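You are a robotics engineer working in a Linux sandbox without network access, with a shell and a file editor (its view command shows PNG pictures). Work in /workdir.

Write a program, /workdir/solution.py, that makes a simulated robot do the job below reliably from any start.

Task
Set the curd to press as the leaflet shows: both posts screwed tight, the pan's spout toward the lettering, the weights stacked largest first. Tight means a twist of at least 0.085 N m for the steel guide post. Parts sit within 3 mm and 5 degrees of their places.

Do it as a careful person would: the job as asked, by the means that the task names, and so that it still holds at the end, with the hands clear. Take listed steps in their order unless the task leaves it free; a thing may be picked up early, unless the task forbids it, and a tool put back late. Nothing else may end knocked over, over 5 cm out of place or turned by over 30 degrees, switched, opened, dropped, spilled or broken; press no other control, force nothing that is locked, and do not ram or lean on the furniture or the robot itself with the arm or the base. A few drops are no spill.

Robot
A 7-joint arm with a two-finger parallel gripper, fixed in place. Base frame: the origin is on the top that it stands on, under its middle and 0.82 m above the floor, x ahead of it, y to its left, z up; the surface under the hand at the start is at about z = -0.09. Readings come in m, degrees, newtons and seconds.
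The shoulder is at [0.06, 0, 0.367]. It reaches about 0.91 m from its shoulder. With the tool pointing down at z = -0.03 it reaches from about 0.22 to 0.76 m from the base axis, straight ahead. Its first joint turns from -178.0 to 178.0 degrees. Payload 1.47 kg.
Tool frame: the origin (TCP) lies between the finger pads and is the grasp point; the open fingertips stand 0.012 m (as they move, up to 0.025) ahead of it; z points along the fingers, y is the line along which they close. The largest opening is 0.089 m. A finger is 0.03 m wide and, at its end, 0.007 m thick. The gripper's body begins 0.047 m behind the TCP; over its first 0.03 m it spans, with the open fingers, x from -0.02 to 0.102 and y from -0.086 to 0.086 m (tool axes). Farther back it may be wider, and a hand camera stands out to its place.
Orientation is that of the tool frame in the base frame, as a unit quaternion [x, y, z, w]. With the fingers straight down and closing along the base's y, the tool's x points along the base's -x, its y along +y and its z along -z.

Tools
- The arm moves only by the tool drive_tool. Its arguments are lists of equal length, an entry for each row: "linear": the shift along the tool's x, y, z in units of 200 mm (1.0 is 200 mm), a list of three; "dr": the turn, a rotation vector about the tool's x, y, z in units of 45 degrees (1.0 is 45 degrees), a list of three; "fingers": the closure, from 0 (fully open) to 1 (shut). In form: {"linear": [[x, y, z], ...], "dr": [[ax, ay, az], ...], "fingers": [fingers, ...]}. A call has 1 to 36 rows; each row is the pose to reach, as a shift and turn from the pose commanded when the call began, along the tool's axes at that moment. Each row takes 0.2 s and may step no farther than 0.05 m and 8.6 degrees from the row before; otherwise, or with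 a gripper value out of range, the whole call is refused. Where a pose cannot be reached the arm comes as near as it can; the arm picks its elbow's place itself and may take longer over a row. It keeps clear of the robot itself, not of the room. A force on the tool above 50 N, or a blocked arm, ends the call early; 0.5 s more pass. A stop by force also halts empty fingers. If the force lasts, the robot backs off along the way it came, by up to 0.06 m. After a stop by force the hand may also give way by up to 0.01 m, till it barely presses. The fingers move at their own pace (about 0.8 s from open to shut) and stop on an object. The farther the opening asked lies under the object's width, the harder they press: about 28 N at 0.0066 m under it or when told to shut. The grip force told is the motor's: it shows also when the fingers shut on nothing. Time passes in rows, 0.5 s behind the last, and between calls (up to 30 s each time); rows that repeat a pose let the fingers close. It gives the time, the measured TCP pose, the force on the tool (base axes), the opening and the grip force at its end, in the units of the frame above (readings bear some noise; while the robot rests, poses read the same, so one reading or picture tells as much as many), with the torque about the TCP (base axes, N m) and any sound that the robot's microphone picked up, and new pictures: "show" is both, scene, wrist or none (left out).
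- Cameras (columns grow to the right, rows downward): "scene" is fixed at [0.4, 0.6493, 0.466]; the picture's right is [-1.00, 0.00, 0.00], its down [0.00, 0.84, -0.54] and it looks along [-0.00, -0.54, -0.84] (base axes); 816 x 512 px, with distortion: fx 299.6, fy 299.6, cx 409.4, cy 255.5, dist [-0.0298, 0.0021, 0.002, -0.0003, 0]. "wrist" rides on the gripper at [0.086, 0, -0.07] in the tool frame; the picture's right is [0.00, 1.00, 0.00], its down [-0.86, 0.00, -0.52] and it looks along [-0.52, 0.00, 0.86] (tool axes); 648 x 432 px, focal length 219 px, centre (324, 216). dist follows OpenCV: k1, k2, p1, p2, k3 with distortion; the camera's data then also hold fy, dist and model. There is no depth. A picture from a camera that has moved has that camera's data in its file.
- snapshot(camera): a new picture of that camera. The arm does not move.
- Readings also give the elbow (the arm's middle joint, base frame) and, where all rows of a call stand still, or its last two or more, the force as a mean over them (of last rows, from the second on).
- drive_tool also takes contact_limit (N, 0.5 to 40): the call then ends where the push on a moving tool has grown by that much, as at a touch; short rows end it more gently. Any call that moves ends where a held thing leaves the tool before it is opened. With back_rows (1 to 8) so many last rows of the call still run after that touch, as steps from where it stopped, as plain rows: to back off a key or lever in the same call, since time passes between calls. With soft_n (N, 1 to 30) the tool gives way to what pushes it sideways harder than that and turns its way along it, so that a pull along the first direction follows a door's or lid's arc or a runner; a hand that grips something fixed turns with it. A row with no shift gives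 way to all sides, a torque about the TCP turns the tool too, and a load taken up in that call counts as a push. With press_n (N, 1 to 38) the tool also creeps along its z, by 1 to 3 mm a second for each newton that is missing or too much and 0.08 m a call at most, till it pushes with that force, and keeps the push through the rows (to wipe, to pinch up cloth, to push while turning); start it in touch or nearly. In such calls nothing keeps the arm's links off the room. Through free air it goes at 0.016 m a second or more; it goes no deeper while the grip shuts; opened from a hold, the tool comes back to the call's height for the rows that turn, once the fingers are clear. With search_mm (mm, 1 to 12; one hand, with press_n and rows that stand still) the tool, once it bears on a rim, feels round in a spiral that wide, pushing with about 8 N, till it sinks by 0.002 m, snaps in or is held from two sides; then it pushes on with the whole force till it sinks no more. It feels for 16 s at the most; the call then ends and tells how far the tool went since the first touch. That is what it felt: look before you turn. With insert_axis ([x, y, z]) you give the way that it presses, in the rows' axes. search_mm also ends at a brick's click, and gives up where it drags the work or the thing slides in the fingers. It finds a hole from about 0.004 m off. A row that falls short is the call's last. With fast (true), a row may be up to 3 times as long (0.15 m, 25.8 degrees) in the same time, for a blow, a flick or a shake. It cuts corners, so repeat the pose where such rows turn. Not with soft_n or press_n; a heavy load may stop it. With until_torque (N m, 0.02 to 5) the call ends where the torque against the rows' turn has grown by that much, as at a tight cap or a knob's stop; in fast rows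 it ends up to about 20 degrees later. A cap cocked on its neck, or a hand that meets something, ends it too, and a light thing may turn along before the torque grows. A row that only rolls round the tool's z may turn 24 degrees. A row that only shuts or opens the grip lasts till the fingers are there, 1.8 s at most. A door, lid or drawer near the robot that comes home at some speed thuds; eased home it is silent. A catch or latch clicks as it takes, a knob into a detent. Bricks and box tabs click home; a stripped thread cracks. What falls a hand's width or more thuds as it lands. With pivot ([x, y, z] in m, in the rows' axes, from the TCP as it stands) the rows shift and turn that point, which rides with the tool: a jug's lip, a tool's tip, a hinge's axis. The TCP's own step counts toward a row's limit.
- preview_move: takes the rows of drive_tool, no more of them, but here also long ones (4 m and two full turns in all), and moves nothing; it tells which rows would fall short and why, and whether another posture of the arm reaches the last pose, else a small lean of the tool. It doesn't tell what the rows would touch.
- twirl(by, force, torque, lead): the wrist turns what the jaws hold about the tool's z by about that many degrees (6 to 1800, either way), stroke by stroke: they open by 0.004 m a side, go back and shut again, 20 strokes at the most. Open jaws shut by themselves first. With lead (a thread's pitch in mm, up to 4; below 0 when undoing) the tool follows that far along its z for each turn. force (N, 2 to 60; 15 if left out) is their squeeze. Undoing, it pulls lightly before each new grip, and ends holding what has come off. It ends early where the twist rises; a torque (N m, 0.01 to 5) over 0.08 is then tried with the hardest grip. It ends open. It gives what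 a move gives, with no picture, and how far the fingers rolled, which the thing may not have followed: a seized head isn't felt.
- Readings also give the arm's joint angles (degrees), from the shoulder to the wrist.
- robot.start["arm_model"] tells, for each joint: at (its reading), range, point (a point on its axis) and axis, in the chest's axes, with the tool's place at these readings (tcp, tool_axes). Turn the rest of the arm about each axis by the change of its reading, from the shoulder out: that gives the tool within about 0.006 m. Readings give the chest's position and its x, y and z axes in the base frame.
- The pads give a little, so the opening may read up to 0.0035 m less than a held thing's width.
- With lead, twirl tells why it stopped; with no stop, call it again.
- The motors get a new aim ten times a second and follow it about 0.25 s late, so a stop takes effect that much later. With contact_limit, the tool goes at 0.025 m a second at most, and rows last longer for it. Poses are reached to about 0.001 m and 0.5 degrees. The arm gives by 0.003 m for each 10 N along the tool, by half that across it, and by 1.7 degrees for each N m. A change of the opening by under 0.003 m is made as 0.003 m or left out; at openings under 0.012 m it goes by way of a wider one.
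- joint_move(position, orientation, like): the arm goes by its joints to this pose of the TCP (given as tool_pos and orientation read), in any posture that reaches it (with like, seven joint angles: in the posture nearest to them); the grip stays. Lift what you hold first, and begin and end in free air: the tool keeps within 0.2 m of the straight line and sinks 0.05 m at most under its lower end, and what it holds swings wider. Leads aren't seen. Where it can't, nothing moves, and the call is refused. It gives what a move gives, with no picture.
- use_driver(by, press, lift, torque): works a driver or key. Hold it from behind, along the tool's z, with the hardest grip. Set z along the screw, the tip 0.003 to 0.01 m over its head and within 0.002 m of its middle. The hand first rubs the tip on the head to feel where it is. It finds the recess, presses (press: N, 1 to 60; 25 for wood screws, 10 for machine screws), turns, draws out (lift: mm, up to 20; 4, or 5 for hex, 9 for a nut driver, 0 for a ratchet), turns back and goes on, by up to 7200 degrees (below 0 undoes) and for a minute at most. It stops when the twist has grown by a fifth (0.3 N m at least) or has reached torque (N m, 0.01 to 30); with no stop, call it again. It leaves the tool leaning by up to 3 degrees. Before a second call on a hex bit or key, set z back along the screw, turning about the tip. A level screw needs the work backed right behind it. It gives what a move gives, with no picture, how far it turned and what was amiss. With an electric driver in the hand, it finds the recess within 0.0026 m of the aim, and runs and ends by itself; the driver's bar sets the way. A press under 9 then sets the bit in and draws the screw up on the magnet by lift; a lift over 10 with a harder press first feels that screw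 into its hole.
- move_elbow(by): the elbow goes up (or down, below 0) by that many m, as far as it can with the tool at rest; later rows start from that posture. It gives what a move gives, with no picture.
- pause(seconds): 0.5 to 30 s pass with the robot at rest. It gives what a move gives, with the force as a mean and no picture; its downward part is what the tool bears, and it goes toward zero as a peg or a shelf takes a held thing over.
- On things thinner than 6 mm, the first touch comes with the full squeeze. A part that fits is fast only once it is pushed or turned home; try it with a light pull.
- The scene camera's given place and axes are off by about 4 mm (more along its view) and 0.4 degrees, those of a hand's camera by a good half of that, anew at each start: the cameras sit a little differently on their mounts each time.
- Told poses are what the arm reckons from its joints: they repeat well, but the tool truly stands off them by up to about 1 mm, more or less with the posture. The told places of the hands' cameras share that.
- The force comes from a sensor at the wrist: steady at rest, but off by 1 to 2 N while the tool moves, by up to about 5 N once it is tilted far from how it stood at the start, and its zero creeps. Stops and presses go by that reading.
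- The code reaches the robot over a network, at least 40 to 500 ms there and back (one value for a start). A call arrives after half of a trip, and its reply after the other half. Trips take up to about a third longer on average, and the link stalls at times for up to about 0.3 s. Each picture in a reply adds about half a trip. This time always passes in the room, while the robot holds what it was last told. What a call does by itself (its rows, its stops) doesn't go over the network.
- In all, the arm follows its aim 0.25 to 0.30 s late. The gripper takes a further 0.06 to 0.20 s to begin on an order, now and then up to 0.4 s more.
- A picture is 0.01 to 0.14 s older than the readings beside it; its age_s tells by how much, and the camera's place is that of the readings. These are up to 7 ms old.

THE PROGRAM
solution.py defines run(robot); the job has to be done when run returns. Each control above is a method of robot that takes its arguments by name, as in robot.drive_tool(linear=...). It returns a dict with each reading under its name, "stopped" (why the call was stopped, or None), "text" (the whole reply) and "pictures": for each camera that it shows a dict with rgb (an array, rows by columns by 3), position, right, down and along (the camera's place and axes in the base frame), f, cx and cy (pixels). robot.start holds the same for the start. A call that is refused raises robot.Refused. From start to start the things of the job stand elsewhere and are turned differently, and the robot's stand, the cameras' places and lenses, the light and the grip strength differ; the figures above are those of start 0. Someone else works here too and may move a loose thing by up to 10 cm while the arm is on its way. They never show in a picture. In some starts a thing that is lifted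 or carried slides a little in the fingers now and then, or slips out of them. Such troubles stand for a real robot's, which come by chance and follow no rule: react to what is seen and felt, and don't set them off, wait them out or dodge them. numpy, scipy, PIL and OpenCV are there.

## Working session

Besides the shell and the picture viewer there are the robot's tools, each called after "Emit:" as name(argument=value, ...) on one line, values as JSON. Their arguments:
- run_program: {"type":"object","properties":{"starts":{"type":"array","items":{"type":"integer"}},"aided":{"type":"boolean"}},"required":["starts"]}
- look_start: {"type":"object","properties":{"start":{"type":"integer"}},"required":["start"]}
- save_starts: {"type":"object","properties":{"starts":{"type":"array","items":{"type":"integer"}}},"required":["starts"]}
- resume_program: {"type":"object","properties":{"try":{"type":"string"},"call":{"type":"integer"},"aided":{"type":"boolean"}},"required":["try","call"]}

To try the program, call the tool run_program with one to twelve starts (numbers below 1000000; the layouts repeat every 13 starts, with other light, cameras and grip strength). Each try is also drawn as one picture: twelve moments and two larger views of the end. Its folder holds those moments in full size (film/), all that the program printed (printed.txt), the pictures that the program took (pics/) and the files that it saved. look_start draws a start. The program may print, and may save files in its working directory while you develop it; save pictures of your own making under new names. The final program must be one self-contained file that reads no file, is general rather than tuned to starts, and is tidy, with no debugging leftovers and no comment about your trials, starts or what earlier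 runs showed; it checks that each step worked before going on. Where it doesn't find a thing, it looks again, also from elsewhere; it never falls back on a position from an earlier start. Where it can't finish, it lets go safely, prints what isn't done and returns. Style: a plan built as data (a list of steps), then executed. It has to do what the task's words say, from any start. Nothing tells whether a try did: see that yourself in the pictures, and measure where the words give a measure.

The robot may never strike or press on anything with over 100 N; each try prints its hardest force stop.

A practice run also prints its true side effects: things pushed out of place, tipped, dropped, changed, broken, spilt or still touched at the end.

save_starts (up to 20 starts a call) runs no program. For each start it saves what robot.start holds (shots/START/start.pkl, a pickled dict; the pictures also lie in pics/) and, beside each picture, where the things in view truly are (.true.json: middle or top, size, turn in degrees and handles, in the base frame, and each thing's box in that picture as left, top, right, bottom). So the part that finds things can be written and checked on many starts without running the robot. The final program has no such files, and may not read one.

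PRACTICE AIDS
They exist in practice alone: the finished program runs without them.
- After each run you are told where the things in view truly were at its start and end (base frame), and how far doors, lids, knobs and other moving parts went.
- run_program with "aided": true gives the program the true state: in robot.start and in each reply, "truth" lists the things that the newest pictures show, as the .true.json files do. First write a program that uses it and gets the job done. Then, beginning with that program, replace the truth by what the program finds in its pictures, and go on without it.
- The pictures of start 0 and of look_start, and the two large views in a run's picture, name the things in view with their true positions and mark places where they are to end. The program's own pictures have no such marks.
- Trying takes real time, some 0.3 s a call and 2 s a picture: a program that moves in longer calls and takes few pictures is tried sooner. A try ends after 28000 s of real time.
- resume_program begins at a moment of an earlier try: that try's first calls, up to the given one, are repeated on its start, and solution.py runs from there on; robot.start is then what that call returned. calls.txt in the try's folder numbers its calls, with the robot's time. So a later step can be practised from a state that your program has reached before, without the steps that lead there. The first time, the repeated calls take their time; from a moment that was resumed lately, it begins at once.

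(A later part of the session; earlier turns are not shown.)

```bash
cd /workdir && cat src/70_job.py
```

```text
# ---------------------------------------------------------------- the job

@dataclass(frozen=True)
class Step:
    """An action on a part, after which its foot is at x and z on the base, in millimetres.

    It slides down by entry before it sits, centred on the part that is named as its guide.
    """
    action: str
    part: str
    x: float
    z: float
    entry: float = 0
    guide: str = None

    @property
    def lift(self):
        return (self.entry + 30) * MM


PLAN = [
    Step("place", "first post", x=STUDS[0], z=32, entry=7),
    Step("tighten", "first post", x=STUDS[0], z=27),
    Step("place", "second post", x=STUDS[1], z=32, entry=7),
    Step("tighten", "second post", x=STUDS[1], z=27),
    Step("place", "pan", x=0, z=20.3, entry=4.5),
    Step("place", "curd", x=0, z=30.1, entry=3.5),
    Step("place", "hoop", x=0, z=25.2, entry=46, guide="curd"),
    Step("place", "follower", x=0, z=69.3, entry=25.5, guide="hoop"),
    Step("place", "bar", x=0, z=125.6, entry=61),
    Step("place", "large weight", x=0, z=141.5, entry=85, guide="bar"),
    Step("place", "medium weight", x=0, z=169.1, entry=57.5, guide="bar"),
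    Step("place", "small weight", x=0, z=192.4, entry=34, guide="bar"),
]

TRIES, KNOCKS = 10, 2  # the job is given up after so many tries at one step, or so many knocks
HOVER = 35 * MM
TIGHT, PITCH, THREAD = 0.14, 1.25, 1100  # N m; mm; degrees that a post turns at the least before it is down
TILTS = [0] + [way * tilt * DEG for way in (1, -1) for tilt in (5, 10, 16, 22, 28, 36, 45, 54, 68, 90)]
NUDGES = np.array([(0, 0, 0)] * 3 + [(1.2, 0, 0), (-0.6, 1, 0), (-0.6, -1, 0)]) * MM


class Job:
    def __init__(self, robot):
        self.bench = Bench(robot.start)
        self.hand = Hand(robot, self.bench)
        self.arm, self.things, self.base = self.hand.arm, self.bench.things, self.bench.base
        self.done, self.tries = set(), Counter()

    # ------------------------------------------------------------ finding

    def views_from(self, poses):
        views = []
        for pose in poses:
            try:
                self.hand.travel(pose)
                views.append(self.hand.look())
            except Trouble:
                continue
        return views

    def overview(self, bearing, turns):
        """Views of the near and the far part of the table, from above the leaflets and not far round from the base."""
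        ahead = self.arm.polar(self.base.pose.p)[0]
        ways = ahead + np.clip(wrap(bearing - ahead) + np.radians(turns), -70 * DEG, 70 * DEG)
        return self.views_from(
            Pose(self.arm.at_polar(way, distance, self.bench.level + 0.33), pointing_down(way, tilt * DEG))
            for k, way in enumerate(ways) for distance, tilt in [(0.38, 5), (0.58, 28)][::1 if k % 2 else -1])

    def close_view(self, target, yaw, tilt):
        """A view of target from as near as there is room for, if any."""
        R, skin, obstacles = pointing_down(yaw, tilt), self.hand.skin(self.hand.width), self.bench.obstacles()
        poses = [Pose(target - R @ (CAMERA + distance * SIGHT), R) for distance in (0.19, 0.22, 0.25, 0.29, 0.34)]
        return self.views_from([pose for pose in poses if self.hand.cost(pose, skin, obstacles, 0.02) < RASH][:1])

    def find_base(self):
        hand, bench = self.hand, self.bench
        hand.rise(0.1)
        with suppress(Trouble):
            hand.unroll()
        bearing, z, views = self.arm.polar(hand.pose.p)[0], hand.pose.p[2], []
        centre = self.arm.at_polar(bearing, 0.4, z)
        for turns in ((0, -25, 25), (55, 85), (-55, -85)):
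            views += self.views_from(Pose(self.arm.at_polar(way, 0.5, z), pointing_down(way, 20 * DEG))
                                     for way in bearing + np.radians(turns))
            if len(views) < 2:
                continue
            level, bench.table = find_table(views, centre, z - 0.25)
            scan = Scan(views, Grid(centre, 0.7, 4 * MM), level, bench.table)
            fits = [fit(views, BASE, p, spread(10, 10, 0.1, 5), (6, 4, 3, 2, 2)) for p in scan.candidates(BASE, 4)]
            merit, pose = max(((bench.merit(self.base, p, views), p) for p in fits), key=mark, default=(0, None))
            if merit > 0.45:
                self.base.pose, bench.level = pose, pose.p[2]
                return
        raise Trouble("the base was not found")

    def calibrate(self, views):
        """Correct the camera's mount and the table's height on the base."""
        pose = fit(views, BASE, self.base.pose, spread(10, 10, 0.05, 5), (8, 6, 4, 3, 3, 2, 2, 2),
                   self.bench.solids(self.base), self.bench.mount)
        self.base.pose, self.bench.level = upright(pose.p, pose.yaw), pose.p[2]

    def find_things(self):
        bench, views = self.bench, []
        bearing, centre = self.arm.polar(self.base.pose.p)[0], self.base.pose.p
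        posts, leaflets = bench.all_of(POST), bench.all_of(LEAFLET)
        missing = [t for t in self.things.values() if t not in posts + leaflets + [self.base]]
        for turns, least in (((-35, 0, 35), SEEN), ((70, 18, -18, -70), SEEN), ((-50, -9, 9, 50), FAINT)):
            views += self.overview(bearing, turns)
            self.calibrate(views)
            for leaflet in leaflets:
                leaflet.pose = None
            unseen = bench.search(leaflets, views, centre, 0.75, 0.34)
            missing = bench.search(missing, views, centre, 0.6, least)
            if all(thing.shape is COASTER for thing in missing) and unseen != leaflets:
                break
        if any(thing.shape is not COASTER for thing in missing):
            raise Trouble("not found: " + ", ".join(thing.name for thing in missing))
        for post, hole in zip(posts, bench.rack_holes()):
            post.pose = hole
        known = bench.solids(*leaflets)
        bench.relief = Relief(views, Grid(centre, 0.7, 6 * MM), bench.level, bench.table, known)
        return views

    def side_views(self, side):
        """Views of a long side of the base, from one place after another."""
        outward, face = self.base.pose.yaw + side * np.pi / 2, self.base.pose.place([0, side * 0.04, 0.02])
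        for aside, tilt in ((-35, -15), (35, -15), (-50, 0), (50, 0), (0, 0), (-65, -15), (65, -15)):
            yield from self.close_view(face, outward + aside * DEG, tilt * DEG)

    def study_base(self, views):
        """Measure the base from all round, and turn its frame so that the lettering faces its -y."""
        more, seen = {side: self.side_views(side) for side in (-1, 1)}, {-1: [], 1: []}
        for _ in range(3):
            for side in seen:
                seen[side] += islice(more[side], 2)
            views = self.close_view(self.base.pose.p, self.arm.polar(self.base.pose.p)[0], 25 * DEG) + views
            self.calibrate(seen[-1] + seen[1] + views)
            behind = lettering(seen[1], self.base.pose, 1) - lettering(seen[-1], self.base.pose, -1)
            if abs(behind) > 0.1:
                self.base.pose = upright(self.base.pose.p, self.base.pose.yaw + np.pi * (behind > 0))
                return
        raise Trouble("the lettering was not found")

    def survey(self):
        self.find_base()
        views = self.find_things()
        self.study_base(views)
        parts = [thing for thing in self.things.values() if thing.grip]
        for part in parts:
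            part.pose = fit(views, part.shape, part.pose, part.leeway, (3, 2, 2), self.bench.solids(part))
        self.bench.first_views = [view.without(s for part in parts for s in part.form.solids) for view in views]

    def sight(self, thing, views):
        """Bring a loose part's pose up to date. Tells whether the views show it."""
        if thing.shape is not POST and not self.bench.search([thing], views, thing.pose.p, 0.17):
            return True
        merit, pose = self.bench.refine(thing, thing.pose, views, thing.leeway)
        if merit > FAINT:
            thing.pose = pose
        return merit > FAINT

    def find_again(self, thing, hints):
        """Look for a lost part, first about where it was lost and then all over the table."""
        bench, bearing, views = self.bench, self.arm.polar(thing.lost)[0], []
        self.hand.open(OPEN)
        for turns, half, least in (((-10, 10), 0.28, 0.38), ((32, -32), 0.6, 0.33), ((-65, 65), 0.8, 0.25)):
            views += self.overview(bearing, turns)
            if thing.shape is POST:
                bench.search([bench.rack], views, bench.rack.pose.p, 0.2)
                hints = hints[:1] + bench.rack_holes()
            merit, pose, leeway = bench.seek(thing, views, thing.lost, half, hints)
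            if merit > least:
                thing.pose, lost, thing.lost = pose, thing.lost, None
                if leeway is ON_TABLE and not pose.fallen or self.inspect(thing, views):
                    return
                thing.lost = lost
        raise Trouble("it was not found again")

    def inspect(self, thing, views):
        """Measure a part that lies or leans from beyond both its ends, and find a post's foot by its hole.

        Tells whether the part is there.
        """
        near = []
        for end in thing.shape.ends(thing.pose):
            outward = np.arctan2(-end.R[1, 2], -end.R[0, 2])
            near += first_of(self.close_view(end.p, outward + aside * DEG, 0) for aside in (35, -35, 0, 60, -60)) or []
        near = near or self.close_view(thing.form.middle, self.arm.polar(thing.pose.p)[0], 25 * DEG)
        if not near:
            return False
        leeway = LENGTHWISE if thing.shape is POST else ANYHOW
        merit, thing.pose = self.bench.refine(thing, thing.pose, near + views[-4:], leeway, (60, 24, 10))
        if thing.shape is POST and thing.pose.fallen:
            thing.pose = max(POST.ends(thing.pose), key=lambda end: self.bench.hollow(near, end))
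        return merit > FAINT

    def find_press(self):
        """Look for the base about where it was."""
        bench, old = self.bench, self.base.pose
        views = self.overview(self.arm.polar(old.p)[0], (-15, 15))
        found = Scan(views, Grid(old.p, 0.2, self.base.cell), bench.level, bench.table).candidates(BASE, 4)
        if not bench.follow_press(views, [old] + [BASE.like(pose, old) for pose in found]):
            raise Trouble("the press was not found again")

    def regard(self):
        """Measure how the part sits in the fingers. Returns the view, if it shows the part."""
        hand, view = self.hand, self.hand.look()
        merit, hold = self.bench.in_fingers(hand.held, hand.hold, view, hand.width)
        if merit < 0.25:
            return None
        hand.hold = hold
        return view

    def seated(self, step, views):
        """Whether the views show the step's part in its place. If so, its seat is noted."""
        bench, thing = self.bench, self.things[step.part]
        press = bench.follow_press(views, [self.base.pose], thing.form.solids)
        if not press:
            return False
        others, place = bench.solids(thing), upright(np.array([step.x, 0, step.z]) * MM)
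        start = upright(np.r_[thing.pose.p[:2], press.p[2] + place.p[2]], thing.pose.yaw)
        pose = fit(views, thing.shape, start, spread(2, 0.5, 0.5, 2), (6, 4, 3, 2, 2), others)
        seat = press.inverse() @ pose
        if agreement(views, thing.shape.at(pose), bench.table, others)[0] < 0.35 \
                or not close(thing.shape.like(seat, place), place, 2.5, 3.5):
            return False
        thing.pose, thing.seat = pose, seat
        return True

    def check(self, step, views=()):
        """Whether the step's part is in its place; where the views leave doubt, it is looked at from elsewhere."""
        middle = self.things[step.part].form.middle
        for aside in (0, -40, 40):
            views = views or self.close_view(middle, self.arm.polar(middle)[0] + aside * DEG, 0)
            if views and self.seated(step, views):
                return True
            views = ()
        return False

    # ------------------------------------------------------------ planning

    def goals(self, step):
        """The poses at which the step's part may be let go."""
        place = np.array([step.x, 0, step.z]) * MM
        if step.guide:
            guide = self.things[step.guide]
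            mouth = guide.seat.place([0, 0, (step.z + step.entry) * MM - guide.seat.p[2]])
            place[:2] = mouth[:2] * (0.6 if guide.grip.opening else 1)
        return self.things[step.part].shape.turns(self.base.pose @ upright(place))

    def free_spots(self, thing, rest):
        """Some spots of bare table with room for a part, well within reach; the roomy and near ones first."""
        bench, bearings = self.bench, self.arm.polar(self.base.pose.p)[0] + np.arange(-80, 81, 1.5) * DEG
        spots = np.array([self.arm.at_polar(bearing, distance, bench.level)
                          for distance in np.arange(0.27, 0.69, 0.01) for bearing in bearings])
        room = np.min([bench.relief.room(spots)] + [s.distance(spots) for s in bench.solids(thing) + STAND], axis=0)
        room -= thing.shape.at(rest).radius
        ample = 0.08 if thing.pose.fallen else 0.04
        merit = np.minimum(room, ample) - 0.05 * np.linalg.norm(spots - thing.pose.p, axis=1)
        chosen = []
        for spot in spots[room > 0][np.argsort(-merit[room > 0])]:
            if len(chosen) < 7 and all(np.linalg.norm(spot - other) > 0.1 for other in chosen):
                chosen.append(spot)
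        return chosen

    def stagings(self, step):
        """Sets of poses on bare table from which the step's part can go on: upright, or else lying more handily.

        A fallen post is not stood up.
        """
        thing = self.things[step.part]
        for rest in thing.rests()[thing.shape is POST:] if thing.pose.fallen else thing.rests()[:1]:
            for spot in self.free_spots(thing, rest):
                standing = [upright(spot, yaw * DEG) for yaw in range(0, 360, 15)]
                if rest.fallen:
                    onward = (self.goals(step), step.lift) if thing.shape is POST else (standing, HOVER)
                    lying = [upright(spot, self.arm.polar(spot)[0] - yaw * DEG) @ rest for yaw in range(0, 181, 15)]
                    yield [turned for pose in lying if self.best_grasp(thing, thing.grips[0], pose, *onward)[0] < 30
                           for turned in thing.shape.turns(pose)]
                else:
                    yield standing

    def best_goal(self, thing, grip, grasp, goals, lift, least, costs):
        """The cheapest goal for a part held by this grasp, after its cost. Costs keeps those of tool poses."""
        best = np.inf, None
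        for goal in goals:
            tool = goal @ grasp
            key = tuple(np.round(np.r_[tool.p, tool.R.ravel()], 3))
            if key not in costs:
                costs[key] = np.inf
                if tool.R[2, 2] < -0.3 and abs(tool.R[2, 1]) < 0.3 and self.arm.can_rise(tool, lift):
                    skin = self.hand.skin(grip.parting - 2 * MM)
                    costs[key] = slant(tool) + self.hand.cost(tool, skin, self.bench.obstacles(thing), least)
            best = min(best, (costs[key], goal), key=mark)
        return best

    def best_grasp(self, thing, grip, pose, goals, lift):
        """A tool pose in the part's frame that fits both at pose and at one of the goals, after its cost."""
        skin, obstacles = self.hand.skin(grip.approach), self.bench.obstacles(thing) + thing.shape.at(pose).solids
        best, costs = (np.inf, None), {}
        grasps = [entry for tilt in TILTS for entry in grip.grasps(tilt, pose, self.bench.level)]
        for cost, grasp in sorted(grasps, key=mark) if goals else ():
            tool = pose @ grasp
            if cost < best[0]:
                cost += self.hand.cost(tool, skin, obstacles, 1 * MM)
            if cost < best[0] and self.arm.can_rise(tool, 0.05):
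                cost += self.best_goal(thing, grip, grasp, goals, lift, 1.5 * MM, costs)[0]
                best = min(best, (cost, grasp), key=mark)
        return best

    def choose_grasp(self, step):
        """A grasp that fits one of the step's goals or else a staging. A fallen part is taken by its handier end."""
        thing = self.things[step.part]
        ends = thing.shape.ends(thing.pose) if thing.reversible and thing.pose.fallen else [thing.pose]
        direct, found = [(self.goals(step), step.lift)] * thing.ready, [(np.inf, None, thing.grip, thing.pose)]
        for goals, lift in chain(direct, zip(self.stagings(step), repeat(HOVER))):
            found += [(*self.best_grasp(thing, grip, pose, goals, lift), grip, pose)
                      for grip in thing.grips for pose in ends]
            if min(map(mark, found)) < RASH:
                break
        _, grasp, thing.grip, thing.pose = min(found, key=mark)
        if not grasp:
            thing.lost = thing.pose.p
            raise Trouble("there is no way to grasp it")
        return grasp

    # ------------------------------------------------------------ handling

    def reach_for(self, thing, grasp):
        """Bring the open fingers round a part by eye. Tells whether it stayed where it was."""
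        hand, planned = self.hand, thing.pose
        hand.open(thing.grip.approach)
        hand.travel(hand.raised(planned @ grasp, (planned @ grasp).p[2] + 0.09))
        for above in (0.04, 0):
            if not self.sight(thing, [hand.look()]):
                thing.lost = thing.pose.p
                raise Trouble("it is not where it was")
            thing.pose = thing.shape.like(thing.pose, planned)
            if not close(thing.pose, planned, 12, 10):
                return False
            if not hand.slide((thing.pose @ grasp).shifted(above * UP), step=4 * MM, contact_limit=5):
                raise hand.shun(thing.pose @ grasp, "the fingers did not get round it")
        return True

    def take(self, step):
        """Pick the step's part up. Tells whether it hangs as it was taken.

        A fallen part may swing down in the fingers, so it is lifted by stages till it is still.
        """
        hand, thing = self.hand, self.things[step.part]
        for _ in range(4):
            grasp = self.choose_grasp(step)
            if self.reach_for(thing, grasp):
                break
        else:
            raise Trouble("it does not stay put")
        hand.jaws(thing.grip.opening * MM)
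        if hand.empty or abs(hand.width / MM - thing.grip.shut) > min(4, 0.7 * thing.grip.shut):
            hand.jaws(thing.grip.approach)
            raise hand.shun(hand.pose, "the fingers did not close on it")
        hand.held, hand.hold = thing, grasp.inverse()
        for _ in range(5 if thing.pose.fallen else 1):
            hold, start = hand.hold, hand.aim
            loose = thing.pose.fallen or self.bench.stands(thing)
            hand.rise(0.045 if loose else max(step.lift - 0.02, 0.045), step=5 * MM, contact_limit=12)
            if "force" in hand.stopped:
                hand.slide(start, step=3 * MM)
                hand.release()
                raise Trouble("it does not come up")
            if self.regard() and close(hand.hold, hold, 6, 5):
                return True
        return False

    def carry(self, goals, lift):
        """Take the held part to lift over the best of the goals. Returns that goal; None if none fits the hold."""
        hand = self.hand
        for _ in range(4):
            hold = hand.hold
            _, goal = self.best_goal(hand.held, hand.held.grip, hold.inverse(), goals, lift, 0.5 * MM, {})
            if not goal:
                return None
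            for stop in hand.stops((goal @ hold.inverse()).shifted(lift * UP)):
                hand.go(stop)
                self.regard()
                if not close(hand.hold, hold, 4, 3):
                    break
            else:
                return goal
        raise Trouble("it keeps sliding in the fingers")

    def align(self, place, offset):
        """Steer the held part by eye to an offset from a place on the base. Returns that place; None if it slid."""
        hand, hold = self.hand, self.hand.hold
        for _ in range(4):
            view = self.regard()
            if not view or not close(hand.hold, hold, 4, 3):
                return None
            press = self.bench.follow_press([view], [self.base.pose], hand.held.shape.at(view.tool @ hand.hold).solids)
            if not press:
                self.find_press()
                return None
            over = (press @ place @ hand.hold.inverse()).shifted(offset)
            settled = close(over, hand.pose, 3, 2)
            hand.slide(over, step=4 * MM, contact_limit=5)
            if settled:
                return press @ place
        return None

    def lower(self, z, slack):
        """Lower the held part till it bears. Tells whether its foot is then near height z; if not, it is lifted."""
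        hand = self.hand

        def above():
            return (hand.pose @ hand.hold).p[2] - z

        start, near = above(), slack + 1.5 * MM
        for _ in range(5):
            before = above()
            for level, step in ((max(start - 0.009, near), 1.2 * MM), (near, 4 * MM), (-near - MM, 0.7 * MM)):
                if above() > level + MM and not hand.rise(level - above(), step=step, contact_limit=3):
                    break
            if above() < slack or above() > before - MM:
                break
        if -slack - MM < above() < slack:
            return True
        hand.rise(start + 0.004 - above(), step=5 * MM, contact_limit=12)
        return False

    def insert(self, step):
        """Bring the held part over its place by eye, then lower it by feel. Tells whether it went in."""
        for nudge in NUDGES:
            goal = self.carry(self.goals(step), step.lift)
            if not goal:
                return False
            goal = self.align(self.base.pose.inverse() @ goal, nudge + (step.entry + 4) * MM * UP)
            if goal and self.lower(goal.p[2], 2.5 * MM):
                return True
        return False

    def put_down(self, step, places=()):
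        """Set the held part at one of the places, or else on bare table."""
        hand, thing = self.hand, self.hand.held
        goal = first_of(self.carry(goals, HOVER) for goals in chain([places], self.stagings(step)))
        if not goal:
            raise Trouble("it cannot be put down")
        if not self.lower(goal.p[2], 20 * MM):
            raise Trouble("it does not come to rest")
        thing.pose, thing.lost = goal, goal.p if goal.fallen else None
        hand.release()
        hand.rise(0.05)

    def withdraw(self, thing):
        """Lift the open fingers off a part. Returns the view from there."""
        self.hand.rise(max(thing.form.edges[:, 2].max() + 0.05 - self.hand.pose.p[2], 0.04))
        return [self.hand.look()]

    # ------------------------------------------------------------ the actions; each tells whether its step is done

    def place(self, step):
        hand, thing = self.hand, self.things[step.part]
        if thing.lost is not None:
            goal = self.goals(step)[0]
            self.find_again(thing, [goal])
            if close(thing.shape.like(thing.pose, goal), goal, 5, 8) and self.check(step):
                return True
        if not hand.held and not self.take(step) and self.bench.stands(thing):
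            self.put_down(step, [thing.pose])
            return False
        if not (thing.ready and self.insert(step)):
            self.put_down(step)
            return False
        thing.pose = hand.pose @ hand.hold
        hand.release()
        if not self.check(step, self.withdraw(thing)):
            thing.lost = thing.pose.p
            raise Trouble("it does not sit right")
        return True

    def screw(self):
        """Turn what the fingers are round till it is tight. If it binds early, it is backed off and run in anew."""
        hand, rolled, backed = self.hand, 0, False
        for _ in range(5):
            hand.call("twirl", by=1800, force=15, torque=TIGHT, lead=PITCH)
            rolled += hand.reading["fingers rolled"]
            slip = re.search(r"too hard.* about ([\d.]+) N m", hand.stopped)
            if "torque asked for" in hand.stopped or slip and float(slip[1]) >= 0.1:
                if rolled > THREAD or backed:
                    return True
                backed = True
                hand.call("twirl", by=-200, force=30, lead=-PITCH)
        return False

    def tighten(self, step):
        hand, post = self.hand, self.things[step.part]
        axis = upright(np.r_[post.pose.place(0.15 * UP)[:2], post.pose.p[2]])
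        skin, obstacles = hand.skin(post.grip.parting), self.bench.obstacles(post)
        tool = min((axis @ grasp for _, grasp in post.grip.grasps(0, axis, self.bench.level)),
                   key=lambda pose: hand.cost(pose, skin, obstacles, 1 * MM))
        hand.open(post.grip.parting)
        hand.travel(tool.shifted(0.05 * UP))
        if not hand.slide(tool, step=4 * MM, contact_limit=5):
            raise Trouble("the fingers did not get round it")
        tight = self.screw()
        hand.jaws(post.grip.parting)
        post.seat = upright(np.r_[post.seat.p[:2], step.z * MM])
        if not self.check(step, self.withdraw(post)):
            if not tight:
                post.seat, post.lost = None, post.pose.p
            raise Trouble("it does not stand on its stud")
        return tight

    # ------------------------------------------------------------ working through the plan

    @property
    def left(self):
        return [step for step in PLAN if step not in self.done or not self.things[step.part].seat]

    def attempt(self, step):
        self.tries[step] += 1
        try:
            if getattr(self, step.action)(step):
                self.done.add(step)
        except FAILURES as trouble:
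            print(f"{step.action} {step.part}: {trouble}")
            self.back_off()

    def back_off(self):
        with suppress(*FAILURES):
            if self.hand.pose.p[2] < self.bench.level + 0.35:
                self.hand.rise(0.05, step=5 * MM, contact_limit=12)

    def let_go(self):
        """Leave what is held on the table or, failing that, on what lies below it."""
        hand = self.hand
        for _ in range(2):
            with suppress(*FAILURES):
                if hand.held:
                    self.put_down(self.left[0])
        with suppress(*FAILURES):
            if hand.held:
                hand.rise(self.bench.level - hand.pose.p[2], step=3 * MM, contact_limit=3)
                hand.release()
        self.back_off()


def run(robot):
    job = Job(robot)
    try:
        job.survey()
    except FAILURES as trouble:
        print(f"survey: {trouble}")
    else:
        while job.left and job.tries[job.left[0]] < TRIES and job.hand.knocks < KNOCKS:
            job.attempt(job.left[0])
    job.let_go()
    if job.left:
        print("Not done: " + ", ".join(f"{step.action} {step.part}" for step in job.left))
```

```bash
cd /workdir && cat src/10_geometry.py src/20_shapes.py src/30_arm.py
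```

```text
"""Sets the curd to press as the leaflet shows.

The hand's camera surveys the table, and the parts are found by fitting their shapes to the edges in its pictures.
Then the steps of PLAN are worked through: a part is grasped, steered over its place by eye, lowered by feel and
looked at to see that it sits. One that was moved, slid in the fingers or fell is found again and taken anew.
"""
import re
from collections import Counter
from contextlib import suppress
from copy import copy
from dataclasses import dataclass, field
from itertools import chain, islice, repeat, takewhile

import cv2
import numpy as np
from scipy import ndimage
from scipy.spatial.transform import Rotation

MM = 0.001
DEG = np.pi / 180
UP = np.array([0.0, 0.0, 1.0])


class Trouble(Exception):
    """A step did not come off as meant."""


class Knock(Exception):
    """The arm ran into something that it did not know of."""


# A picture that shows too little to fit a shape to fails a step as well.
FAILURES = (Trouble, Knock, ValueError)


def mark(entry):
    """The number that heads an entry, by which entries are ranked."""
    return entry[0]


def first_of(attempts):
    """The first of some attempts that gave a result, or None; the later ones are not made."""
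    return next(filter(None, attempts), None)


# ---------------------------------------------------------------- geometry

def unit(v):
    return v / np.linalg.norm(v, axis=-1, keepdims=True)


def wrap(angle):
    return (angle + np.pi) % (2 * np.pi) - np.pi


def turn(vector):
    return cv2.Rodrigues(np.asarray(vector, float))[0]


def turn_of(matrix):
    return Rotation.from_matrix(matrix).as_rotvec()


def heading(yaw):
    return np.array([np.cos(yaw), np.sin(yaw), 0.0])


@dataclass
class Pose:
    """A frame: its origin p and its axes, the columns of R."""
    p: np.ndarray
    R: np.ndarray = field(default_factory=lambda: np.eye(3))

    def __matmul__(self, other):
        return Pose(self.place(other.p), self.R @ other.R)

    def place(self, local):
        return np.asarray(local) @ self.R.T + self.p

    def local(self, points):
        return (points - self.p) @ self.R

    def inverse(self):
        return Pose(-self.p @ self.R, self.R.T)

    def shifted(self, by):
        return Pose(self.p + by, self.R)

    def turned(self, vector, about):
        Q = turn(vector)
        return Pose(about + Q @ (self.p - about), Q @ self.R)

    @property
    def yaw(self):
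        return np.arctan2(self.R[1, 0], self.R[0, 0])

    @property
    def lean(self):
        return np.arccos(min(1.0, abs(self.R[2, 2])))

    @property
    def fallen(self):
        return bool(self.lean > 45 * DEG)


def close(a, b, distance, angle):
    """Whether two poses differ by less than so many millimetres and degrees."""
    return np.linalg.norm(a.p - b.p) < distance * MM and np.linalg.norm(turn_of(a.R.T @ b.R)) < angle * DEG


def upright(p, yaw=0.0):
    return Pose(np.array(p, float), turn(yaw * UP))


def pointing_down(yaw, tilt=0.0):
    """Tool axes with the camera toward yaw; a tilt swings the fingers that way."""
    return turn(yaw * UP) @ np.diag([1.0, -1.0, -1.0]) @ turn([0, tilt, 0])


@dataclass
class Solid:
    """A box, or a cylinder along z, about the origin of its pose."""
    pose: Pose
    half: np.ndarray
    round: bool = False

    def at(self, pose):
        return Solid(pose @ self.pose, self.half, self.round)

    def distance(self, points):
        local = self.pose.local(points)
        out = np.abs(local) - self.half
        if self.round:
            out[..., 0] = np.hypot(local[..., 0], local[..., 1]) - self.half[0]
            out = out[..., ::2]
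        return np.linalg.norm(np.maximum(out, 0), axis=-1) + np.minimum(out.max(-1), 0)

    def hides(self, points, eye, slack=0.4 * MM):
        """Which points lie behind the solid as seen from eye."""
        a, half = self.pose.local(points), self.half - slack
        d = self.pose.local(eye) - a + 1e-12
        ends = np.stack([(-half - a) / d, (half - a) / d])
        enter, leave = ends.min(0), ends.max(0)
        if self.round:
            dd, ad = (d[:, :2] ** 2).sum(1), (a[:, :2] * d[:, :2]).sum(1)
            root = np.sqrt(np.maximum(ad ** 2 - dd * ((a[:, :2] ** 2).sum(1) - half[0] ** 2), 0))
            enter[:, 0], leave[:, 0] = (-ad - root) / dd, (-ad + root) / dd
        return np.maximum(enter.max(1), 0) < np.minimum(leave.min(1), 1)

    def skin(self, pitch):
        """Points over the surface, about pitch apart."""
        spans = [np.linspace(-h, h, 2 + int(2 * h / pitch)) for h in self.half]
        if self.round:
            ring = np.linspace(0, 2 * np.pi, 8 + int(6 * self.half[0] / pitch), endpoint=False)
            grid = np.array([self.half[0] * heading(a) + z * UP for a in ring for z in spans[2]])
        else:
            grid = np.stack(np.meshgrid(*spans), -1).reshape(-1, 3)
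            grid = grid[np.isclose(np.abs(grid), self.half).any(1)]
        return self.pose.place(grid)


def block(x, y, z):
    """A box from three spans in millimetres."""
    spans = np.sort(np.array([x, y, z], float)) * MM
    return Solid(Pose(spans.mean(1)), np.ptp(spans, axis=1) / 2)


def rod(radius, z, x=0, y=0):
    """An upright cylinder, in millimetres."""
    return Solid(Pose(np.array([x, y, np.mean(z)]) * MM), np.array([radius, radius, np.ptp(z) / 2]) * MM, True)


# ---------------------------------------------------------------- what the things look like

# Colours as log ratios (red to green, blue to green, green), less those of the table top.
WOOD = (0.0, 0.0, 0.0)
SLATE = (-0.23, 0.36, -0.39)
BLUE = (-0.5, 0.61, -0.23)
CREAM = (-0.15, 0.28, 0.22)
WALNUT = (0.1, 0.08, -0.53)
IRON = (-0.16, 0.31, -0.62)
STEEL = (-0.17, 0.34, 0.15)
PINE = (-0.05, 0.05, 0.08)
PAPER = (-0.14, 0.27, -0.04)
BEECH = (0.08, -0.11, -0.18)


@dataclass(eq=False)
class Shape:
    """Solids that block sight and motion, edges (point, direction) and spots (point, colour)."""
    solids: list
    edges: np.ndarray
    spots: np.ndarray
    symmetry: float = 0.0

    def at(self, pose):
        return Shape([s.at(pose) for s in self.solids],
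                     np.c_[pose.place(self.edges[:, :3]), self.edges[:, 3:] @ pose.R.T],
                     np.c_[pose.place(self.spots[:, :3]), self.spots[:, 3:]], self.symmetry)

    def __add__(self, other):
        return Shape(self.solids + other.solids, np.vstack([self.edges, other.edges]),
                     np.vstack([self.spots, other.spots]), self.symmetry)

    def squeezed(self, share):
        """Narrowed along y, as a soft thing is by the fingers."""
        edges = self.edges * (1, share, 1, 1, share, 1)
        return Shape(self.solids, np.c_[edges[:, :3], unit(edges[:, 3:])], self.spots, self.symmetry)

    def from_above(self):
        """What shows of it from high above."""
        eye = self.middle + UP
        edges = self.contour(eye)
        hidden = np.any([s.hides(edges[:, :3], eye) for s in self.solids], axis=0)
        return Shape(self.solids, edges[~hidden], self.spots, 2 * np.pi)

    @property
    def radius(self):
        return np.hypot(*self.edges[:, :2].T).max()

    @property
    def middle(self):
        return (self.edges[:, :3].min(0) + self.edges[:, :3].max(0)) / 2

    def ends(self, pose):
        """A pose, and the same turned end for end."""
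        return [pose, pose @ Pose(2 * self.middle, turn([np.pi, 0, 0]))]

    def turns(self, pose):
        """The poses in which it looks as at pose; for a round thing, some of them."""
        return [pose @ upright(np.zeros(3), yaw) for yaw in np.arange(0, 2 * np.pi - DEG, self.symmetry or 15 * DEG)]

    def like(self, pose, other):
        """Of the poses in which it looks as at pose, the one nearest to other."""
        yaw = (pose.inverse() @ other).yaw
        return pose @ upright(np.zeros(3), round(yaw / self.symmetry) * self.symmetry if self.symmetry else yaw)

    def contour(self, eye):
        """The edges, and the outlines of the round solids as seen from eye."""
        rows = [self.edges]
        for s in self.solids:
            x, y, _ = s.pose.local(eye)
            if s.round and s.half[2] > 2 * MM and np.hypot(x, y) > 1.3 * s.half[0]:
                for side in (-1, 1):
                    rim = s.half[0] * heading(np.arctan2(y, x) + side * np.arccos(s.half[0] / np.hypot(x, y)))
                    rows.append(line(*s.pose.place([rim - s.half[2] * UP, rim + s.half[2] * UP])))
        return np.vstack(rows)


def line(a, b, pitch=3 * MM):
    count = max(1, round(np.linalg.norm(b - a) / pitch))
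    share = (np.arange(count)[:, None] + 0.5) / count
    return np.c_[a + share * (b - a), np.tile(unit(b - a), (count, 1))]


def path(corners, z):
    """Edges along level corners, in millimetres."""
    corners = np.c_[corners, np.full(len(corners), z)] * MM
    return np.vstack([line(a, b) for a, b in zip(corners, corners[1:])])


def frame(x, y, z):
    return path([(x, y), (-x, y), (-x, -y), (x, -y), (x, y)], z)


def ring(radius, z, x=0, y=0):
    angles = np.linspace(0, 2 * np.pi, max(16, round(2 * radius)), endpoint=False)
    return np.array([np.r_[(radius * heading(a) + (x, y, z)) * MM, heading(a + np.pi / 2)] for a in angles])


def patch(colour, xs, ys, z):
    return np.array([(x * MM, y * MM, z * MM, *colour) for x in xs for y in ys])


def band(colour, radius, z):
    return np.array([(*(radius * heading(a) + z * UP) * MM, *colour) for a in np.arange(0, 360, 30) * DEG])


def shape(solids, edges, spots, symmetry=0):
    """Symmetry is the turn, in degrees, after which a thing looks the same; 0 for a round one."""
    return Shape(solids, np.vstack(edges), np.vstack(spots), symmetry * DEG)


def weight_shape(radius, height):
    return shape([rod(radius - 0.15, (0.5, height - 0.2))],
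                 [ring(radius - 0.4, height - 0.5), ring(7.6, height), ring(radius - 0.25, 0.9)],
                 [band(IRON, radius - 6, height)])


def pan_shape():
    def rim(a):
        return path([(8, -a), (a, -a), (a, a), (-a, a), (-a, -a), (-8, -a)], 22)
    walls = [block((-48, 48), (side * 45.3, side * 48), (0, 22)) for side in (-1, 1)]
    walls += [block((side * 45.3, side * 48), (-48, 48), (0, 22)) for side in (-1, 1)]
    return shape(walls + [block((-48, 48), (-48, 48), (0, 4)), block((-8, 8), (-74, -48), (4, 12.5)), rod(25, (4, 10))],
                 [rim(47.8), rim(45.2), frame(47.2, 47.2, 0), frame(45.2, 45.2, 4), ring(24.8, 10),
                  path([(7.7, -48), (7.7, -73), (-7.7, -73), (-7.7, -48)], 12.5)],
                 [band(BLUE, 18, 10), patch(BLUE, (-2, 2), (-68, -63, -58), 12.6)], 360)


def leaflet_shape():
    face = Solid(Pose(np.array([0, -21.5, 132]) * MM, turn([-29 * DEG, 0, 0])), np.array([210, 1.5, 152]) * MM)
    corners = face.pose.place(np.array([(1, -1, 1), (-1, -1, 1), (-1, -1, -1), (1, -1, -1), (1, -1, 1)]) * face.half)
    props = [block((-200, 200), (y, 96), (0, 1.6 * (y + 96))) for y in (-60, -20, 20)]
    spots = [patch(PAPER, (-202, 202), [0.554 * z - 99], z) for z in range(10, 260, 30)]
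    spots += [patch(WOOD, (-222, 222), [0.554 * z - 99], z) for z in range(0, 70, 10)]
    spots += [patch(PAPER, (-120, -40, 40, 120), [0.554 * z - 99], z) for z in (10, 130, 250)]
    return shape([face] + props, [line(a, b, 6 * MM) for a, b in zip(corners, corners[1:])],
                 spots + [patch(WOOD, range(-200, 201, 50), [-110], 0)], 360)


STUDS = (-85, 85)
RACK_HOLES = (-30, 30)
BASE = shape([block((-110, 110), (-65, 65), (0, 24.4))] + [rod(3.9, (27, 38), x) for x in STUDS],
             [frame(109.8, 64.9, 24.4), frame(109.8, 64.9, 0), frame(49, 49, 24.4)]
             + [ring(11, 27, x) for x in STUDS] + [ring(3, 39, x) for x in STUDS],
             [patch(SLATE, (-100, -62, 62, 100), (-54, -27, 27, 54), 24.4)], 180)
POST = shape([rod(8, (0, 157))], [ring(5.6, 160), ring(8, 0)], [band(STEEL, 2.5, 160)])
RACK = shape([block((-55, 55), (-32, 32), (0, 36))], [frame(55, 32, 35.7), frame(55, 32, 0)],
             [patch(PINE, (-45, -15, 15, 45), (-22, 22), 36)], 180)
PAN = pan_shape()
CURD = shape([rod(25.6, (8, 36)), rod(22.5, (0, 40))], [ring(23.7, 40), ring(25.3, 1.7)], [band(CREAM, 16, 40)])
HOOP = shape([rod(30.5, (0, 70))], [ring(30.5, 70), ring(28, 70), ring(30.5, 0.5)], [band(CREAM, 29.2, 70)])
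FOLLOWER = shape([rod(26.2, (0.6, 11.6)), rod(13, (11.6, 55.6))],
                 [ring(26.1, 11.4), ring(26.2, 0.9), ring(12.6, 55.4), ring(12.9, 12.9)], [band(WOOD, 8, 56)])
BAR = shape([block((-106, 106), (-22, 22), (0, 15.8)), rod(6, (15.8, 98))],
            [frame(105.8, 21.8, 15.8), frame(105.8, 21.8, 0.4), ring(3.6, 100)] + [ring(8.8, 15.8, x) for x in STUDS],
            [patch(WALNUT, (-101, -65, -35, 35, 65, 101), (-14, 14), 15.8)], 180)
LARGE, MEDIUM, SMALL = weight_shape(29, 28), weight_shape(25, 23), weight_shape(21, 22)
COASTER = shape([rod(44, (0, 6))], [ring(44, 6)], [band(CREAM, 32, 6)])
LEAFLET = leaflet_shape()


# ---------------------------------------------------------------- the robot's body

OPEN = 0.0889
CAMERA, SIGHT = np.array([0.086, 0.0, -0.07]), np.array([-0.516, 0.0, 0.857])
STAND = [block((-140, 140), (-220, 220), (0, 100)), rod(65, (100, 400), x=60)]
MAST = 115 * DEG  # where the mast on the stand bars the first joint


def fingertip(width):
    """How far the fingertips stand ahead of the TCP at this opening."""
    return np.sqrt(0.055 ** 2 - (width / 2 - 0.009) ** 2) - 0.030


def finger_solids(width):
    gap, tip = width / 2 / MM, fingertip(width) / MM
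    return [solid for side in (-1, 1) for solid in (
        block((-15, 15), (side * gap, side * (gap + 8)), (tip - 22, tip)),
        block((-16, 16), (side * gap, side * (gap + 16)), (tip - 42, tip - 22)),
        block((-17, 17), (side * (gap + 4), side * (gap + 34)), (tip - 58, tip - 42)),
        block((-19, 19), (side * 20, side * max(gap + 42, 66)), (-95, tip - 58)))]


HAND_BODY = [block((-21, 21), (-50, 50), (-70, -47)), block((-30, 30), (-50, 50), (-100, -70)),
             block((-38, 38), (-50, 50), (-170, -100)), block((72, 110), (-16, 16), (-100, -58)),
             block((35, 75), (-8, 8), (-135, -90)), block((-62, -30), (-20, 20), (-130, -88))]


class Arm:
    """Kinematics of the arm, with the elbow kept on top."""

    def __init__(self, start):
        model = start["arm_model"]
        chest = Pose(np.array(start["chest position"]), np.array(start["chest axes"]).T)
        self.zero, self.range = np.radians(model["at"]), np.radians(model["range"])
        self.range[0, 1] = MAST
        self.points = chest.place(model["point"])
        self.axes = unit(np.array(model["axis"])) @ chest.R.T
        tool_axes = Rotation.from_matrix(np.array(model["tool_axes"]).T).as_matrix()
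        self.tool = chest @ Pose(np.array(model["tcp"]), tool_axes)
        self.shoulder = self.points[0]

    def polar(self, p):
        """Bearing and distance of a place, seen from above the shoulder."""
        x, y = (p - self.shoulder)[:2]
        return np.arctan2(y, x), np.hypot(x, y)

    def at_polar(self, bearing, distance, z):
        return np.r_[self.shoulder[:2], z] + distance * heading(bearing)

    def forward(self, q):
        R, t = np.eye(3), np.zeros(3)
        points, axes = np.empty((7, 3)), np.empty((7, 3))
        for i in range(7):
            points[i], axes[i] = R @ self.points[i] + t, R @ self.axes[i]
            R = R @ turn(self.axes[i] * (q[i] - self.zero[i]))
            t = points[i] - R @ self.points[i]
        return Pose(t, R) @ self.tool, points, axes

    def posture(self, pose):
        """Joint angles for a tool pose, with arm and forearm rolled least; None where it is out of easy reach."""
        bearing, distance = self.polar(pose.p)
        q = np.array([bearing, 2.2 * distance - 0.4, 0, 3.5 - 3.2 * distance, 0, 0.6, 0])
        q[6] = wrap(self.forward(q)[0].yaw - pose.yaw)
        rolls, ease = np.array([0, 0, 1, 0, 1, 0, 0]), np.array([10, 10, 1, 10, 1, 10, 10])
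        for _ in range(30):
            tool, points, axes = self.forward(q)
            error = np.r_[pose.p - tool.p, 0.3 * cv2.Rodrigues(pose.R @ tool.R.T)[0].ravel()]
            J = np.vstack([np.cross(axes, tool.p - points).T, 0.3 * axes.T])
            back = -0.7 * rolls * q
            step = back + ease * (J.T @ np.linalg.solve((J * ease) @ J.T + 1e-5 * np.eye(6), error - J @ back))
            if np.linalg.norm(error) < 0.3 * MM and np.abs(step).max() < DEG:
                q[6] = wrap(q[6])
                inside = np.all(np.abs(q - self.range.mean(1)) < np.ptp(self.range, axis=1) / 2 - 4 * DEG)
                return q if inside and q[3] > 33 * DEG and np.abs(rolls * q).max() < 75 * DEG else None
            q += step * min(1, 0.4 / np.abs(step).max())
            q[3] = max(q[3], 28 * DEG)
        return None

    def can_rise(self, pose, by):
        """Whether the tool can go straight up from a pose, with little roll of arm and forearm."""
        low, high = self.posture(pose), self.posture(pose.shifted(by * UP))
        return low is not None and high is not None and np.abs(high - low)[[2, 4]].max() < 25 * DEG

    def links(self, q):
        """Centres and radii of balls that cover the upper arm, the forearm and the wrist."""
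        _, points, axes = self.forward(q)
        forearm, wrist, flange = points[4] - 0.26 * axes[4], points[4], points[6]
        side, motor = wrist - 0.055 * axes[5], flange - 0.09 * axes[6]
        links = [(points[1], points[2], 0.06), (points[2], points[3], 0.06), (points[3], forearm, 0.055),
                 (forearm, wrist, 0.055), (side - 0.09 * axes[4], side, 0.045),
                 (wrist, motor, 0.055), (motor, flange, 0.045)]
        return np.vstack([np.linspace(a, b, 6) for a, b, _ in links]), np.repeat([radius for *_, radius in links], 6)
```

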